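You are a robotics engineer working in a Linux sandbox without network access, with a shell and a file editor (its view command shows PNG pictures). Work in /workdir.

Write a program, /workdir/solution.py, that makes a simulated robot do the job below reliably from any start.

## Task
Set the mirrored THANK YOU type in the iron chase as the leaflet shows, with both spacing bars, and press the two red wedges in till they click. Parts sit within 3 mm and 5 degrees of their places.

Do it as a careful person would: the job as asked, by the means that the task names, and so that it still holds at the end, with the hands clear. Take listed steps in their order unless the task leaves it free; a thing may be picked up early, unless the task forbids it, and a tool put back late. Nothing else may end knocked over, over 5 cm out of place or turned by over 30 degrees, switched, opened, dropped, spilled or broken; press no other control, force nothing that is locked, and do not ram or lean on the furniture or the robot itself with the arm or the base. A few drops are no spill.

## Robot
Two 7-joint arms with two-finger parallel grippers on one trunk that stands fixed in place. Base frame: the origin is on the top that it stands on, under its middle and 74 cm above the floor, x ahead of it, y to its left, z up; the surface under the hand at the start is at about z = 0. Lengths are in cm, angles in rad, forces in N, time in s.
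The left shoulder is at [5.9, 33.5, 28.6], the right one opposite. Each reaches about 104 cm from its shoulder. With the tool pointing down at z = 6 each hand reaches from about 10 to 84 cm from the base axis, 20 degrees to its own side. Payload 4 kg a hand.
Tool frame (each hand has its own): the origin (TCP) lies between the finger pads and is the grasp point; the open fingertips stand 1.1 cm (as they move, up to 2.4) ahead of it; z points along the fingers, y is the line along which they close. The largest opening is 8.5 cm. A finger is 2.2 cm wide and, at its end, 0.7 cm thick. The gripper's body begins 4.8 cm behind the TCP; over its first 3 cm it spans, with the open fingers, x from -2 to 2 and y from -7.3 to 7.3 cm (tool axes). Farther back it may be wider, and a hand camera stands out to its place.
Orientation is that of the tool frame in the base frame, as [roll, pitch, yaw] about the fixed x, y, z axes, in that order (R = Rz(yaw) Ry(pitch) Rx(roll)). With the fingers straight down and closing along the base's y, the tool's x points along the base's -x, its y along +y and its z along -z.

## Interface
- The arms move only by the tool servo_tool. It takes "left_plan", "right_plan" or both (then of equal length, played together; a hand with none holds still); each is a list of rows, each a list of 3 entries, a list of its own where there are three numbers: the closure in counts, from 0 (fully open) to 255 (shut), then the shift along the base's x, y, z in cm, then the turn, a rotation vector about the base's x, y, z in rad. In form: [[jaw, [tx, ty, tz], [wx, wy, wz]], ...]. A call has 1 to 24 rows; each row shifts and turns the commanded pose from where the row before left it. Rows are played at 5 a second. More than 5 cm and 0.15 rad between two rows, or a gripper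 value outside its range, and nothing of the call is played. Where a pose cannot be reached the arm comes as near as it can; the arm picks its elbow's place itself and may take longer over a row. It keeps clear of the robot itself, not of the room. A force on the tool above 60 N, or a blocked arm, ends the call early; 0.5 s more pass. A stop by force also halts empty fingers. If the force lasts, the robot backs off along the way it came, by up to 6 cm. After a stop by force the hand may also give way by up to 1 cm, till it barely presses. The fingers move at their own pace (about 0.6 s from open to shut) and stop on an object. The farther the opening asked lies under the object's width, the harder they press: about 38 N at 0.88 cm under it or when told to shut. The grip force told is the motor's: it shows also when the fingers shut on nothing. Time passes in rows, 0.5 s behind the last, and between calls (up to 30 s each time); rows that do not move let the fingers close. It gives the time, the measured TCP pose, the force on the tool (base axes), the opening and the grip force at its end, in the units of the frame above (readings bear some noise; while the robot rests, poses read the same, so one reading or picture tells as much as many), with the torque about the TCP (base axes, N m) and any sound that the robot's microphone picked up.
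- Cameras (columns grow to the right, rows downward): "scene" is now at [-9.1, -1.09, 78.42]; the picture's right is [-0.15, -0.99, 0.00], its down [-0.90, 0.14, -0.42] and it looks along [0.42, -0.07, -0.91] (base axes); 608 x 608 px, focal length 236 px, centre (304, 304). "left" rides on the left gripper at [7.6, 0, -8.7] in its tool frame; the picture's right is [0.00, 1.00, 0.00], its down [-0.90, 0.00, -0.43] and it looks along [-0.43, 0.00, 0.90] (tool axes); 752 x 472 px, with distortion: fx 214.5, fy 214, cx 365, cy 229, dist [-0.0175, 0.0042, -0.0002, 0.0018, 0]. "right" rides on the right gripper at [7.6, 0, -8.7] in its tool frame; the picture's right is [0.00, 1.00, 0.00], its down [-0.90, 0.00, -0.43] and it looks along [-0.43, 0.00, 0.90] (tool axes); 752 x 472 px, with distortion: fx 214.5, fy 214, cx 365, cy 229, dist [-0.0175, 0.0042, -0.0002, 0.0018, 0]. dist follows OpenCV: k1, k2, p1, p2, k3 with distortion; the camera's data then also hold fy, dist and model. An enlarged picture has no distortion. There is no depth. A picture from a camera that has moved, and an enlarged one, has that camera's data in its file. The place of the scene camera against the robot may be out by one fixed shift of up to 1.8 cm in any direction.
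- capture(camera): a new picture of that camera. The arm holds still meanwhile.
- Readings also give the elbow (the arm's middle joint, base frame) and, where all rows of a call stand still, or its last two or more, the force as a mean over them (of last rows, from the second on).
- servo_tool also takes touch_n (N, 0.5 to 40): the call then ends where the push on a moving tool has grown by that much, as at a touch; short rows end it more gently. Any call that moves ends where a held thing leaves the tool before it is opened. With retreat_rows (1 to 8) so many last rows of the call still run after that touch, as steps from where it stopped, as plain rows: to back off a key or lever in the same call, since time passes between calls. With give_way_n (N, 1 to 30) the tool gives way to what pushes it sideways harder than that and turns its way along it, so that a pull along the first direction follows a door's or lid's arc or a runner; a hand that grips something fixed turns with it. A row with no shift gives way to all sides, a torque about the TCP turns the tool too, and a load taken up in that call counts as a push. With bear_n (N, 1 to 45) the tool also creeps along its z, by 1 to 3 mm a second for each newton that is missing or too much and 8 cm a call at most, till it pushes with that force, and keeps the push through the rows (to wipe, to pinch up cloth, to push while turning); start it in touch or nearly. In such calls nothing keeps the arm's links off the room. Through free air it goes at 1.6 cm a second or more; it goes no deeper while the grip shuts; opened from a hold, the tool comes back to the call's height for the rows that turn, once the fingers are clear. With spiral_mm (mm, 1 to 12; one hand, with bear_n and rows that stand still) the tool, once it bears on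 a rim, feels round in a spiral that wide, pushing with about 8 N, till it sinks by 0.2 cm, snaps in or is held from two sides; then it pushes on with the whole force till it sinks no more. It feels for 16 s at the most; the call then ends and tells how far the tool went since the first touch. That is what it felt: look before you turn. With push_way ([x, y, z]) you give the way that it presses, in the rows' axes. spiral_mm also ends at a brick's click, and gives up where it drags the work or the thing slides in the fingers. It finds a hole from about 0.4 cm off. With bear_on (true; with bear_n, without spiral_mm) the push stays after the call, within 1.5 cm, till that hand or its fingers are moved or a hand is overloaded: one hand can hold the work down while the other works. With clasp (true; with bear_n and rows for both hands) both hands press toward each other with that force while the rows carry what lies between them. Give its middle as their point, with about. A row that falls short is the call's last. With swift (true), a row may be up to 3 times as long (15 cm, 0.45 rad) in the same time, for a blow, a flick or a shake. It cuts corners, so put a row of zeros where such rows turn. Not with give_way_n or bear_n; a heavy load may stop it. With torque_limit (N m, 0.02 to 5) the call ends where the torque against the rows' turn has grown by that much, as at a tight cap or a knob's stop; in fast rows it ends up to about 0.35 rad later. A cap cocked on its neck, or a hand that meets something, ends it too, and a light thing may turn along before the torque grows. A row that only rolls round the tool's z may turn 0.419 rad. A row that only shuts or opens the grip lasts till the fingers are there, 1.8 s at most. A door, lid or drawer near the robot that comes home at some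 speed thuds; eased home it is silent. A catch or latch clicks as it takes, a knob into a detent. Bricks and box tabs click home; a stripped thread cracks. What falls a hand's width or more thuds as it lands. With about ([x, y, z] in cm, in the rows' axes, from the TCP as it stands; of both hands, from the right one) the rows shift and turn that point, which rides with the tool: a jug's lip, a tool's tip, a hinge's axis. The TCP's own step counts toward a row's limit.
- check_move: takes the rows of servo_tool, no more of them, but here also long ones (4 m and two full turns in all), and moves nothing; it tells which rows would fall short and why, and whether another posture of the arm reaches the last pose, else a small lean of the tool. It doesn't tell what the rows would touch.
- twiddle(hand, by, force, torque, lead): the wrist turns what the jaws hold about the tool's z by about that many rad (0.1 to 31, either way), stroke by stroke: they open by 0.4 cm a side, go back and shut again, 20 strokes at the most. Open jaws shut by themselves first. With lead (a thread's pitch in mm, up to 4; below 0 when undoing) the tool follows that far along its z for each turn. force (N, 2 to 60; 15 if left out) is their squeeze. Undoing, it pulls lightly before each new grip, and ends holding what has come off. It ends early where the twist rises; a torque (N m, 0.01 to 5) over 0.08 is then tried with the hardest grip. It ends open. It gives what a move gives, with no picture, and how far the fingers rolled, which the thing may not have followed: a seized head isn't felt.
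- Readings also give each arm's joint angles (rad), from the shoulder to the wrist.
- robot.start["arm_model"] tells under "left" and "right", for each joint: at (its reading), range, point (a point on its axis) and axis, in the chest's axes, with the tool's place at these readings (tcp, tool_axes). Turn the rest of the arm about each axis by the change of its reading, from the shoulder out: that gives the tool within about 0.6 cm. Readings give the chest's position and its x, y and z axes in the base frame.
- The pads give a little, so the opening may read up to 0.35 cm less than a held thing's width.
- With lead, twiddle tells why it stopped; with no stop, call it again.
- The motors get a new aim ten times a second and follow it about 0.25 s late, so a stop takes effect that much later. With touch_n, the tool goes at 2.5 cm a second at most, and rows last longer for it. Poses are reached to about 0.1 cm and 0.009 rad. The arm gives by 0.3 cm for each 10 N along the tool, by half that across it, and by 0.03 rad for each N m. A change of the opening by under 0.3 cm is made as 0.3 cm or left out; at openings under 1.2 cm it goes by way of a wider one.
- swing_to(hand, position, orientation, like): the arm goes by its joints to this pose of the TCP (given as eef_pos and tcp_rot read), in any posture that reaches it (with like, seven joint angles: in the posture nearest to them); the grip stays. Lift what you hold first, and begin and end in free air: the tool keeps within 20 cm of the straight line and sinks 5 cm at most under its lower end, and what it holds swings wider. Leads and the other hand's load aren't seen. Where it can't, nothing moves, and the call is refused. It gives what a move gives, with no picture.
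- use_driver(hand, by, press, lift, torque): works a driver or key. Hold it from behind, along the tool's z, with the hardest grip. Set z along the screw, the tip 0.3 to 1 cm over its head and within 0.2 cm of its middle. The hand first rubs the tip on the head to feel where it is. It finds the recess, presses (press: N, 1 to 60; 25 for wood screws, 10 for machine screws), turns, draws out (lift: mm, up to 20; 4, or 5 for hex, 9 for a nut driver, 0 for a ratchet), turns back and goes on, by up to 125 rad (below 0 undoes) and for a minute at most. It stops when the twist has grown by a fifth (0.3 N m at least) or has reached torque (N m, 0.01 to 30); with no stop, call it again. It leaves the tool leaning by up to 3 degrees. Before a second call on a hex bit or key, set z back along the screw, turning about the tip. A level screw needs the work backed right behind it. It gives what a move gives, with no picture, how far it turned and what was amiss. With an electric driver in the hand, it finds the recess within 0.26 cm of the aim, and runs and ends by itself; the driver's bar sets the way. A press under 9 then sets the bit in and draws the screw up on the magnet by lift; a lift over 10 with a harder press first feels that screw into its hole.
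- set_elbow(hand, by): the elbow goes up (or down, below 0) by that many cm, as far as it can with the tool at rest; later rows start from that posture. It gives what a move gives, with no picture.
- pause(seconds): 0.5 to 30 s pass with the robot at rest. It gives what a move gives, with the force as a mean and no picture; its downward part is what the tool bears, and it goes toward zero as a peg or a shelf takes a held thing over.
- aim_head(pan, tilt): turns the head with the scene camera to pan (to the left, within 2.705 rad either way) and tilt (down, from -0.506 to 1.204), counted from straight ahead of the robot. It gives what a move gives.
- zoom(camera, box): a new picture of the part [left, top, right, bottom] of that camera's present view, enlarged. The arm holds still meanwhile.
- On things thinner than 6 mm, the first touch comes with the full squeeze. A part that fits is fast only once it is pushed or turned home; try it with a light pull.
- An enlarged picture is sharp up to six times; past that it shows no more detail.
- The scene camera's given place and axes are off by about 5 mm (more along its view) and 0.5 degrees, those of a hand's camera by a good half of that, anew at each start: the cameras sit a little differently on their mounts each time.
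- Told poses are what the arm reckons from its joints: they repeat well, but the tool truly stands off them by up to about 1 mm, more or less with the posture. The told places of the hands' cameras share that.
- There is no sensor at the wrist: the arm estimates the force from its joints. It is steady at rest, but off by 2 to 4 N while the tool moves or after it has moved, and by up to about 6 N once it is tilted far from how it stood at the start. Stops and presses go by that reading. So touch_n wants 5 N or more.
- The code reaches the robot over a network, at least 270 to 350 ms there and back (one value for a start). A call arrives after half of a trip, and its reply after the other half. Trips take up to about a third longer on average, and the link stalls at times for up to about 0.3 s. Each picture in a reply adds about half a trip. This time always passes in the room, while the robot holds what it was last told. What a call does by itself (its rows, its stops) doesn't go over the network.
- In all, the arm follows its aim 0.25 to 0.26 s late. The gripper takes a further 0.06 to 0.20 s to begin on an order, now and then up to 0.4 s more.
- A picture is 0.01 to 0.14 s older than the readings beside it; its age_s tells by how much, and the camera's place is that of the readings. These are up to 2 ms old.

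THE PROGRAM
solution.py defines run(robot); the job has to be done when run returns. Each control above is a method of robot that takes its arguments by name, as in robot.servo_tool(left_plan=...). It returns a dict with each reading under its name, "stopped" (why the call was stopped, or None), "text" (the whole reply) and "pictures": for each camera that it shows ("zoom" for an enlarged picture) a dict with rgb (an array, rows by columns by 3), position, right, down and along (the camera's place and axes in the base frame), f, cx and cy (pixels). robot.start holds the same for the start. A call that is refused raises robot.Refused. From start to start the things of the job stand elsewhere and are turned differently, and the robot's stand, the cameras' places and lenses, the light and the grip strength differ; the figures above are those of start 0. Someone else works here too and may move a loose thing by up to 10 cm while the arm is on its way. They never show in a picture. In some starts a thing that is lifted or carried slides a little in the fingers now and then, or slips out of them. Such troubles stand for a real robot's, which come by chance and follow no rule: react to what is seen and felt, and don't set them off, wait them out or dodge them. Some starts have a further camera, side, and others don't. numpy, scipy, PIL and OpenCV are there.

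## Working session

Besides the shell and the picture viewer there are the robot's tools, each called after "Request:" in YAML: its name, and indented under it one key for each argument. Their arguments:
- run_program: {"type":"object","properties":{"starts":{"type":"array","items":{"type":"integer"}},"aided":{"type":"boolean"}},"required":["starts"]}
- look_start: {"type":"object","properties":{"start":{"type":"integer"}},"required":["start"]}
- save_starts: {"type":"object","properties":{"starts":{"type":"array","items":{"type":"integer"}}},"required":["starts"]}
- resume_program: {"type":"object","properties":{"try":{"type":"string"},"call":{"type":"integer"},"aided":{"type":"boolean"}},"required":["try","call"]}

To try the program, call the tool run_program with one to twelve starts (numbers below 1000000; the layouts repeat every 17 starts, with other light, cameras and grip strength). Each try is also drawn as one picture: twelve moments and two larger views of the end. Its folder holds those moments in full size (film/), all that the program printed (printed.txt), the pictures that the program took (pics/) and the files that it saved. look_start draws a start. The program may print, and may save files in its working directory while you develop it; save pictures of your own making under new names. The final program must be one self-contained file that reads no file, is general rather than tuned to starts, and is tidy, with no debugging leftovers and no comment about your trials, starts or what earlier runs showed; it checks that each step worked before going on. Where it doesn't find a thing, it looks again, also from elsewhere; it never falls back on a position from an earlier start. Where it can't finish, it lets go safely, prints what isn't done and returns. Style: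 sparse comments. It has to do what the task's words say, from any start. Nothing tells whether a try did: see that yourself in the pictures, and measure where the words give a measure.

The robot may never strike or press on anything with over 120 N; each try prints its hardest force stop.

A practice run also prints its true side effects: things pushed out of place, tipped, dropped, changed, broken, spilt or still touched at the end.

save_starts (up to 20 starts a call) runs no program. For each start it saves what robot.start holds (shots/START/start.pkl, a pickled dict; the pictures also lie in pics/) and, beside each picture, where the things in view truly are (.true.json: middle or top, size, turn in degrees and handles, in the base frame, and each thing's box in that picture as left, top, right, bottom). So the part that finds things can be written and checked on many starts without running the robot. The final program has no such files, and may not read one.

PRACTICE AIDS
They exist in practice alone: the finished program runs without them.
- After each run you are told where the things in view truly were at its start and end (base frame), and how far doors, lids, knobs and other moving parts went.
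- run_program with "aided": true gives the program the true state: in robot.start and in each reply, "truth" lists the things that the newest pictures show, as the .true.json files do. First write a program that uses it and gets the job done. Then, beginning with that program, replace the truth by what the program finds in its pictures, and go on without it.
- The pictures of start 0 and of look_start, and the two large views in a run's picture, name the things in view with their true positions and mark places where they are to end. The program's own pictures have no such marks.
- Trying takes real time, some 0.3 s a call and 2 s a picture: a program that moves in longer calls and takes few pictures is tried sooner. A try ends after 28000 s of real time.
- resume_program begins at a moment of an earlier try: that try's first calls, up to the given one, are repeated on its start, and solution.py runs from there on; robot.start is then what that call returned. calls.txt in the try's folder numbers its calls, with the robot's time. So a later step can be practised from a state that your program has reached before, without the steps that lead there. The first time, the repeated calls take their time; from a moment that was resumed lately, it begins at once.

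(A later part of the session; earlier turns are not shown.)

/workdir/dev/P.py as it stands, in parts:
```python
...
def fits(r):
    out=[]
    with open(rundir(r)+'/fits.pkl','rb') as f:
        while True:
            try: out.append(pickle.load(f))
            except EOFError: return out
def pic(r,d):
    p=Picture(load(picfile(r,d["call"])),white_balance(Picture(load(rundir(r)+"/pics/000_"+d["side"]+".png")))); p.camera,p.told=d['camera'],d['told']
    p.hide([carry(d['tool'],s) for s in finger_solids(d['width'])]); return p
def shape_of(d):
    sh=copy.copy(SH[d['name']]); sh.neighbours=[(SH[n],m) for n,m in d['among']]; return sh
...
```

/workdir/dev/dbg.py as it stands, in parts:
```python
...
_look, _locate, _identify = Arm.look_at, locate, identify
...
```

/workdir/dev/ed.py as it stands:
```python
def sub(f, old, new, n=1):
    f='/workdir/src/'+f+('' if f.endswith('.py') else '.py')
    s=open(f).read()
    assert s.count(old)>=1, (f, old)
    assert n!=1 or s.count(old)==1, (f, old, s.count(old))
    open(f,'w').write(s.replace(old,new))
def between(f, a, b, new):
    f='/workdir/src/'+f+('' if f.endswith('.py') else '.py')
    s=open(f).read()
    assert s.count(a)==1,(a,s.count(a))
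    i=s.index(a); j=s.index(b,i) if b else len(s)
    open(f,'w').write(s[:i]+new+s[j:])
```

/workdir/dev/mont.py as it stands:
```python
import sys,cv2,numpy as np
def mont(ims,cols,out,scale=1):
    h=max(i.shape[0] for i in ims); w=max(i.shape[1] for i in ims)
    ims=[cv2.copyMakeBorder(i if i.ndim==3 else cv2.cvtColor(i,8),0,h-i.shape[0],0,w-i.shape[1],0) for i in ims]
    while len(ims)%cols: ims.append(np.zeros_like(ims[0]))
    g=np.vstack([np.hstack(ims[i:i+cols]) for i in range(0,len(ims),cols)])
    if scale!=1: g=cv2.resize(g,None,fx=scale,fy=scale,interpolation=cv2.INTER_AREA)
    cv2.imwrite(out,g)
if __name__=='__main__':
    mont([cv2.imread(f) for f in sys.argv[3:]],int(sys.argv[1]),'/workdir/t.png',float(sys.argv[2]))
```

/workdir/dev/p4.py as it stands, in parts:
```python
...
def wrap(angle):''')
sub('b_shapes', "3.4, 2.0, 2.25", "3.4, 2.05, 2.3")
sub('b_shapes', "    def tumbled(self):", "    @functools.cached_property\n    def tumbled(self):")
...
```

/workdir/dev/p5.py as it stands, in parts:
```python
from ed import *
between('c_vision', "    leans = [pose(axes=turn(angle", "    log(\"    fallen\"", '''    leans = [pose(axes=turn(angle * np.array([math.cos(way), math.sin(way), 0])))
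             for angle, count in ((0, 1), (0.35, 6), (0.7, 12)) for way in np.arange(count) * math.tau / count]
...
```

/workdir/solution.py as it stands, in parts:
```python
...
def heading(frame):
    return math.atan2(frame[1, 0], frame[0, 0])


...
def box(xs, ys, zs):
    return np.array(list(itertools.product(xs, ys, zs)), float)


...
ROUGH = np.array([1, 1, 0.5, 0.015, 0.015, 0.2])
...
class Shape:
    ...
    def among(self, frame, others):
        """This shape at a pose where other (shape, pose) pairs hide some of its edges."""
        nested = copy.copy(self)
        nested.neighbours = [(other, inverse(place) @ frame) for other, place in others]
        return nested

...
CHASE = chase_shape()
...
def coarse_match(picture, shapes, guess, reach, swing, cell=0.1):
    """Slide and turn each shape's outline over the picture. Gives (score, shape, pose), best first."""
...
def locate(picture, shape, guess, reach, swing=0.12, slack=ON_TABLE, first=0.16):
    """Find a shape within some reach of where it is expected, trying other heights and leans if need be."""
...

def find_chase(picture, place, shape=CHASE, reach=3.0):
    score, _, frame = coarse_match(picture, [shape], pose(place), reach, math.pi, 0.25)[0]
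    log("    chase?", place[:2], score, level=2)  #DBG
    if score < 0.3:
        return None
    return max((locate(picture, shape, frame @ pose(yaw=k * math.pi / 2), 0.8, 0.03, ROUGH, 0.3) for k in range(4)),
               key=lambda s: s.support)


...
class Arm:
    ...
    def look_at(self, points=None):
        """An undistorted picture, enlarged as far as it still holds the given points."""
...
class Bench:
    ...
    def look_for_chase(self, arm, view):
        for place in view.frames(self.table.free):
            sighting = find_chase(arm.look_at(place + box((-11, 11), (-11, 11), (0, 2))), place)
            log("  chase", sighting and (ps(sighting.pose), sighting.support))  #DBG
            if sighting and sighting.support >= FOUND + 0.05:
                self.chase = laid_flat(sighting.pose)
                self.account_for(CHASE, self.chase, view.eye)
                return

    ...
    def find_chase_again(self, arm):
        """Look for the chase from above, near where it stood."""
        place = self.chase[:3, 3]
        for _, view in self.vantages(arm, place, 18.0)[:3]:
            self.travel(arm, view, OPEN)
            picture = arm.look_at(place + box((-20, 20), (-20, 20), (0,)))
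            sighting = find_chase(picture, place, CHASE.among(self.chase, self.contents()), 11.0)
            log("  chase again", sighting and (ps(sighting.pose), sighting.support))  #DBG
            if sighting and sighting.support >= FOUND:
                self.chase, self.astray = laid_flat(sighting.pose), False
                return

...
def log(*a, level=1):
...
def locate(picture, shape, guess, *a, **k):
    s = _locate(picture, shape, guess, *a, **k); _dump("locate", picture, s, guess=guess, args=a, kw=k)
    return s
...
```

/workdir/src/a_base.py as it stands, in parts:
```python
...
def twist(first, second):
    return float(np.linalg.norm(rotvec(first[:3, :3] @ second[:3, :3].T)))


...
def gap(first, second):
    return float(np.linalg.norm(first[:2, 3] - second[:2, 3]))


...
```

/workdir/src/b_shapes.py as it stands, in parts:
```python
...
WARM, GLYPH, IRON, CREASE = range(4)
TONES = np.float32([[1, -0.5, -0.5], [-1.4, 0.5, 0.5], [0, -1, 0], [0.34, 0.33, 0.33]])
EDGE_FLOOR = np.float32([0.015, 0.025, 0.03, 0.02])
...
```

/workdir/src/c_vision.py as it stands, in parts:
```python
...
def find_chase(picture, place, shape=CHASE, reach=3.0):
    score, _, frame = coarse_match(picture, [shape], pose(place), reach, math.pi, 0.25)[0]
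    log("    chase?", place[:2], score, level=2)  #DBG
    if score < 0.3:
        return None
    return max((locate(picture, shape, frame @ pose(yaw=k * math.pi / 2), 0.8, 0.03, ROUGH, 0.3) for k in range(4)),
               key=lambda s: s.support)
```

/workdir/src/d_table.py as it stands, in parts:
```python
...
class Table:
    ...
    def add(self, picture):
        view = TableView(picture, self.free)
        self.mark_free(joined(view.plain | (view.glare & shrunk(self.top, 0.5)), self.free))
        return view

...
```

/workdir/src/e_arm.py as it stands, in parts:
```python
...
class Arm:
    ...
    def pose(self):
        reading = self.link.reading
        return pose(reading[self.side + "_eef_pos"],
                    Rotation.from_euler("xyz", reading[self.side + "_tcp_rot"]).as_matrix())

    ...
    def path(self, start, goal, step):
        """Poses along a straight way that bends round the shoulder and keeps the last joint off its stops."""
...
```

```bash
cd /workdir; cat > dev/iron2.py <<'E'
exec(open('/workdir/dev/P.py').read())
LEVEL=0
import multiprocessing as mp
cv2.setNumThreads(1)
variants={'0':([0,-1,0],.03),'w2':([1,-3,1],.03),'w3':([2,-4,1],.03),'w3f':([2,-4,1],.05),'w2.5':([1.5,-3.3,.8],.04)}
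def one(r):
    out=[]
    try: A=fits(r)
    except Exception as e: return out
    F=[d for d in A if d['name']=='chase' and d['kind']=='locate']
    done=set()
    for d in F:
        if d['call'] in done: continue
        done.add(d['call'])
        try: p=pic(r,d); sh=shape_of(d)
        except Exception as e: continue
        row=[]; far=d['args'][0]==0.8
        if far:
            same=[e for e in F if e['call']==d['call']]
            ref=max(same,key=lambda e:e['support'])
        for k,(v,fl) in variants.items():
            TONES[IRON]=v; EDGE_FLOOR[IRON]=fl
            if far:
                s=find_chase(p,ref['pose'][:3,3]*[1,1,0]+[1,-1,0],sh)
                row.append((s.support,gap(s.pose,ref['pose']),twist(s.pose,ref['pose'])) if s else (0,9,9))
            else:
                s=_locate(p,sh,d['guess'],*d['args'],**d['kw'])
                row.append((s.support,gap(s.pose,d['guess']),s.pose[2,3]))
        out.append((r[-12:],d['call'],d['side'],d['args'][0],row,round(ref['support'],2) if far else 0))
    return out
rs=sorted(os.path.dirname(f) for f in glob.glob('/workdir/runs/*/fits.pkl') if '/012' not in f and '/015' not in f)
with mp.Pool(2) as pool: res=sum(pool.map(one,rs,1),[])
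pickle.dump(res,open('/tmp/iron2.pkl','wb'))
for reach in (0.8,1.2,0.6):
    a=np.array([x[4] for x in res if x[3]==reach])
    print(reach,len(a))
    for i,k in enumerate(variants): print(k,'support pct',np.percentile(a[:,i,0],[0,1,5,25,50]),'gap',np.percentile(a[:,i,1],[50,90,99,100]).round(3))
for x in res:
    if (x[3]==0.8 and (min(y[0] for y in x[4])<0.78 or max(y[2] for y in x[4])>.2)) or min(y[0] for y in x[4])<0.52 or (x[3]==.6 and max(y[1] for y in x[4])>.2): print(x[:4],x[5],[tuple(np.round(y,2).tolist()) for y in x[4]])
E
time OMP_NUM_THREADS=1 python3 dev/iron2.py
```

```text
0.8 72
0 support pct [0.   0.22 0.73 0.85 0.91] gap [0.   0.42 3.36 9.  ]
w2 support pct [0.32 0.32 0.74 0.85 0.92] gap [0.   0.37 1.15 1.54]
w3 support pct [0.32 0.32 0.74 0.85 0.91] gap [0.   0.21 0.95 1.75]
w3f support pct [0.   0.   0.74 0.85 0.91] gap [0.   0.22 9.   9.  ]
w2.5 support pct [0.   0.   0.74 0.85 0.91] gap [0.   0.22 9.   9.  ]
1.2 279
0 support pct [0.49 0.57 0.72 0.82 0.86] gap [0.32 0.83 1.17 1.34]
w2 support pct [0.61 0.77 0.81 0.88 0.91] gap [0.31 0.83 1.17 1.34]
w3 support pct [0.61 0.77 0.81 0.88 0.91] gap [0.31 0.83 1.17 1.34]
w3f support pct [0.68 0.78 0.81 0.88 0.91] gap [0.31 0.83 1.17 1.34]
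w2.5 support pct [0.59 0.72 0.81 0.88 0.91] gap [0.32 0.83 1.17 1.34]
0.6 865
0 support pct [0.39 0.51 0.6  0.74 0.84] gap [0.04 0.08 0.21 0.51]
w2 support pct [0.46 0.55 0.66 0.79 0.86] gap [0.04 0.08 0.19 0.51]
w3 support pct [0.46 0.56 0.65 0.78 0.86] gap [0.04 0.08 0.19 0.51]
w3f support pct [0.46 0.56 0.65 0.78 0.86] gap [0.04 0.08 0.21 0.51]
w2.5 support pct [0.46 0.56 0.65 0.78 0.86] gap [0.04 0.08 0.19 0.51]
('/017_start10', 382, 'left', 0.6) 0 [(0.52, 0.07, -0.0), (0.53, 0.07, -0.0), (0.51, 0.07, -0.0), (0.51, 0.07, -0.0), (0.51, 0.07, -0.0)]
('/017_start11', 190, 'left', 0.6) 0 [(0.51, 0.07, -0.0), (0.61, 0.07, -0.0), (0.68, 0.13, -0.0), (0.68, 0.13, -0.0), (0.69, 0.13, -0.0)]
('/018_start34', 439, 'left', 0.6) 0 [(0.64, 0.1, -0.0), (0.65, 0.09, -0.0), (0.73, 0.22, -0.0), (0.79, 0.23, -0.0), (0.65, 0.09, -0.0)]
('/018_start38', 2, 'left', 0.8) 0.84 [(0.9, 0.62, 3.14), (0.9, 0.62, 3.14), (0.89, 0.62, 3.14), (0.89, 0.62, 3.14), (0.89, 0.62, 3.14)]
('/018_start38', 134, 'right', 0.6) 0 [(0.62, 0.51, 0.0), (0.71, 0.51, 0.0), (0.71, 0.51, 0.0), (0.71, 0.51, 0.0), (0.71, 0.51, 0.0)]
('/018_start48', 240, 'left', 0.6) 0 [(0.45, 0.06, 0.0), (0.46, 0.05, 0.0), (0.46, 0.05, 0.0), (0.46, 0.05, 0.0), (0.46, 0.05, 0.0)]
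('/018_start49', 2, 'left', 0.8) 0.73 [(0.73, 0.0, 0.0), (0.74, 0.01, 0.0), (0.74, 0.01, 0.0), (0.74, 0.01, 0.0), (0.74, 0.01, 0.0)]
('/018_start49', 580, 'right', 0.6) 0 [(0.5, 0.15, 0.0), (0.54, 0.07, 0.0), (0.62, 0.1, 0.0), (0.62, 0.1, 0.0), (0.62, 0.1, 0.0)]
('s/019_start1', 17, 'right', 0.8) 0.83 [(0.87, 0.68, 1.57), (0.85, 0.03, 0.0), (0.85, 0.03, 0.0), (0.85, 0.03, 0.0), (0.85, 0.03, 0.0)]
('/020_start38', 2, 'left', 0.8) 0.84 [(0.9, 0.62, 3.14), (0.9, 0.62, 3.14), (0.89, 0.62, 3.14), (0.89, 0.62, 3.14), (0.89, 0.62, 3.14)]
('/020_start38', 74, 'right', 1.2) 0 [(0.5, 0.85, 0.66), (0.81, 0.9, 0.78), (0.81, 0.9, 0.78), (0.81, 0.9, 0.78), (0.81, 0.9, 0.78)]
('/020_start39', 454, 'left', 0.6) 0 [(0.94, 0.22, 0.0), (0.94, 0.22, 0.0), (0.94, 0.22, 0.0), (0.94, 0.22, 0.0), (0.94, 0.22, 0.0)]
('/020_start42', 346, 'left', 0.6) 0 [(0.73, 0.25, 0.0), (0.83, 0.25, 0.0), (0.83, 0.25, 0.0), (0.83, 0.25, 0.0), (0.83, 0.25, 0.0)]
('/020_start42', 467, 'right', 0.6) 0 [(0.64, 0.26, 0.0), (0.66, 0.07, 0.0), (0.72, 0.06, 0.0), (0.72, 0.06, 0.0), (0.67, 0.07, 0.0)]
('/020_start42', 503, 'right', 0.6) 0 [(0.76, 0.25, 0.0), (0.77, 0.25, 0.0), (0.75, 0.25, -0.0), (0.75, 0.25, -0.0), (0.76, 0.25, 0.0)]
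('/020_start49', 2, 'left', 0.8) 0.73 [(0.73, 0.0, 0.0), (0.74, 0.01, 0.0), (0.74, 0.01, 0.0), (0.74, 0.01, 0.0), (0.74, 0.01, 0.0)]
('/020_start51', 391, 'right', 0.6) 0 [(0.93, 0.14, -0.0), (0.93, 0.14, -0.0), (0.93, 0.14, -0.0), (0.8, 0.21, -0.0), (0.93, 0.14, -0.0)]
('/020_start52', 19, 'right', 0.8) 0.84 [(0.76, 0.24, 0.02), (0.82, 0.23, 0.02), (0.82, 0.22, 0.02), (0.82, 0.22, 0.02), (0.82, 0.22, 0.02)]
('/020_start54', 393, 'left', 0.6) 0 [(0.41, 0.09, 0.0), (0.53, 0.08, 0.0), (0.56, 0.09, -0.0), (0.56, 0.09, -0.0), (0.56, 0.09, -0.0)]
('/020_start55', 320, 'right', 0.6) 0 [(0.55, 0.29, -0.0), (0.85, 0.15, -0.0), (0.84, 0.15, -0.0), (0.84, 0.15, -0.0), (0.84, 0.15, -0.0)]
('/023_start54', 528, 'left', 0.6) 0 [(0.55, 0.05, 0.0), (0.51, 0.06, 0.0), (0.51, 0.06, 0.0), (0.51, 0.06, 0.0), (0.51, 0.06, 0.0)]
('/025_start60', 78, 'left', 0.6) 0 [(0.5, 0.05, -0.0), (0.53, 0.05, -0.0), (0.53, 0.05, -0.0), (0.53, 0.05, -0.0), (0.52, 0.05, -0.0)]
('/025_start65', 15, 'right', 0.8) 0.86 [(0.75, 0.71, 0.01), (0.76, 0.71, 0.01), (0.86, 0.0, 0.0), (0.86, 0.0, 0.0), (0.86, 0.0, 0.0)]
('039_start130', 367, 'left', 0.6) 0 [(0.5, 0.07, -0.0), (0.52, 0.07, -0.0), (0.81, 0.11, -0.0), (0.81, 0.11, -0.0), (0.65, 0.11, -0.0)]
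('039_start249', 2, 'left', 0.8) 0.37 [(0.34, 1.06, 3.14), (0.32, 1.54, 0.01), (0.42, 1.75, 3.14), (0.47, 0.42, 0.02), (0.36, 0.33, 0.0)]
('039_start249', 13, 'right', 0.8) 0.31 [(0, 9, 9), (0.34, 0.45, 1.58), (0.32, 0.09, 0.01), (0, 9, 9), (0, 9, 9)]
('039_start249', 79, 'left', 0.6) 0 [(0.53, 0.05, -0.0), (0.53, 0.05, -0.0), (0.55, 0.18, -0.0), (0.55, 0.18, -0.0), (0.49, 0.06, -0.0)]
('039_start263', 319, 'right', 1.2) 0 [(0.49, 0.34, 0.01), (0.72, 0.1, -0.44), (0.77, 0.1, -0.44), (0.77, 0.1, -0.44), (0.73, 0.1, -0.44)]
('039_start263', 337, 'right', 0.6) 0 [(0.48, 0.16, -0.0), (0.67, 0.14, -0.0), (0.68, 0.14, -0.0), (0.68, 0.14, -0.0), (0.67, 0.14, -0.0)]
('039_start263', 364, 'left', 0.6) 0 [(0.72, 0.26, -0.0), (0.79, 0.26, -0.0), (0.66, 0.13, -0.0), (0.79, 0.26, -0.0), (0.8, 0.26, -0.0)]
('039_start263', 500, 'right', 0.6) 0 [(0.39, 0.4, -0.0), (0.69, 0.25, -0.0), (0.69, 0.26, -0.0), (0.69, 0.26, -0.0), (0.7, 0.26, -0.0)]
('039_start263', 526, 'left', 0.6) 0 [(0.98, 0.22, -0.0), (0.98, 0.22, -0.0), (0.98, 0.22, -0.0), (0.98, 0.22, -0.0), (0.98, 0.22, -0.0)]
('039_start276', 196, 'right', 0.6) 0 [(0.86, 0.2, -0.0), (0.87, 0.2, -0.0), (0.87, 0.2, -0.0), (0.87, 0.2, -0.0), (0.87, 0.2, -0.0)]
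('/039_start71', 11, 'right', 0.8) 0.31 [(0.32, 0.42, 1.58), (0.32, 0.99, 0.02), (0.32, 0.25, 1.56), (0, 9, 9), (0, 9, 9)]
('/039_start71', 408, 'left', 0.6) 0 [(0.5, 0.04, 0.0), (0.57, 0.04, 0.0), (0.58, 0.04, 0.0), (0.58, 0.04, 0.0), (0.59, 0.04, 0.0)]
real	4m34.421s
user	8m19.992s
sys	0m29.281s
```

```bash
cd /workdir; cp -r src src_bak6; cat dev/ed.py | head -30; cd dev; python3 - <<'E'
from ed import *
sub('b_shapes','[0, -1, 0], [0.34','[1, -3, 1], [0.34') if '[0, -1, 0], [0.34' in open('/workdir/src/b_shapes.py').read() else print('not in b')
E
grep -n "^TONES" /workdir/src/*.py
```

```text
def sub(f, old, new, n=1):
    f='/workdir/src/'+f+('' if f.endswith('.py') else '.py')
    s=open(f).read()
    assert s.count(old)>=1, (f, old)
    assert n!=1 or s.count(old)==1, (f, old, s.count(old))
    open(f,'w').write(s.replace(old,new))
def between(f, a, b, new):
    f='/workdir/src/'+f+('' if f.endswith('.py') else '.py')
    s=open(f).read()
    assert s.count(a)==1,(a,s.count(a))
    i=s.index(a); j=s.index(b,i) if b else len(s)
    open(f,'w').write(s[:i]+new+s[j:])
/workdir/src/b_shapes.py:6:TONES = np.float32([[1, -0.5, -0.5], [-1.4, 0.5, 0.5], [1, -3, 1], [0.34, 0.33, 0.33]])
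```

```bash
cd /workdir/dev; python3 - <<'E'
from ed import *
between('c_vision','def find_chase(',None,'''def chase_fits(picture, place, shape=CHASE, reach=3.0):
    """The chase near a place, in each of its four like headings."""
    score, _, frame = coarse_match(picture, [shape], pose(place), reach, math.pi, 0.25)[0]
    log("    chase?", place[:2], score, level=2)  #DBG
    return [locate(picture, shape, frame @ pose(yaw=k * math.pi / 2), 0.8, 0.03, ROUGH, 0.3)
            for k in range(4) if score > 0.3]
''')
sub('f_bench','''            sighting = find_chase(arm.look_at(place + box((-11, 11), (-11, 11), (0, 2))), place)
''','''            fits = chase_fits(arm.look_at(place + box((-11, 11), (-11, 11), (0, 2))), place)
            sighting = max(fits, key=lambda s: s.support, default=None)
''')
sub('f_bench','''        """Look for the chase from above, near where it stood."""
        place = self.chase[:3, 3]
''','''        """Look for the chase from above, near where it stood. Set parts hide what tells its heading."""
        place, contents = self.chase[:3, 3], self.contents()
''')
sub('f_bench','''            sighting = find_chase(picture, place, CHASE.among(self.chase, self.contents()), 11.0)
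''','''            sighting = max(chase_fits(picture, place, CHASE.among(self.chase, contents), 11.0), default=None,
                           key=lambda s: s.support - 0.005 * len(contents) * twist(s.pose, self.chase))
''')
E
cd /workdir; grep -n "find_chase\b" src/*.py; dev/final.sh; python3 -c "import solution; print('ok')"; grep -n "#" solution.py | cut -c1-140
```

```text
unused ['_', 'run']
undefined []
1762 lines
ok
22:# ---------------------------------------------------------------- geometry
93:# ---------------------------------------------------------------- the things
95:# Each kind of edge has a tone (a mix of log colours) that rises toward its inside.
248:# ---------------------------------------------------------------- pictures
508:# ---------------------------------------------------------------- the table
512:POSTS = np.array([[6, 33, 7.0], [6, -33, 7.0], [0, 0, 4.6]])  # the arms' bases and the head's pole: x, y, berth
590:        # Where a warm camera cuts off even the table's red, blue alone has to tell.
666:# ---------------------------------------------------------------- the arms
939:            self.link.call("pause", seconds=0.5)  # a stretched arm is slow to settle
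984:# ---------------------------------------------------------------- looking round and getting about
1268:            # From afar the empty chase looks much the same turned round.
1281:# ---------------------------------------------------------------- the job
1325:    # ---- choosing how
1351:        aside = 0.0 if shape in (BAR, WEDGE) else 0.25  # keeps the fingers off the block set before
1411:        for part in [p for p in parts if p.pose[2, 3] > 0.1] or parts:  # one that lies on the chase goes first
1423:    # ---- taking a part
1525:    # ---- setting a part
1670:    # ---- when a step fails
```

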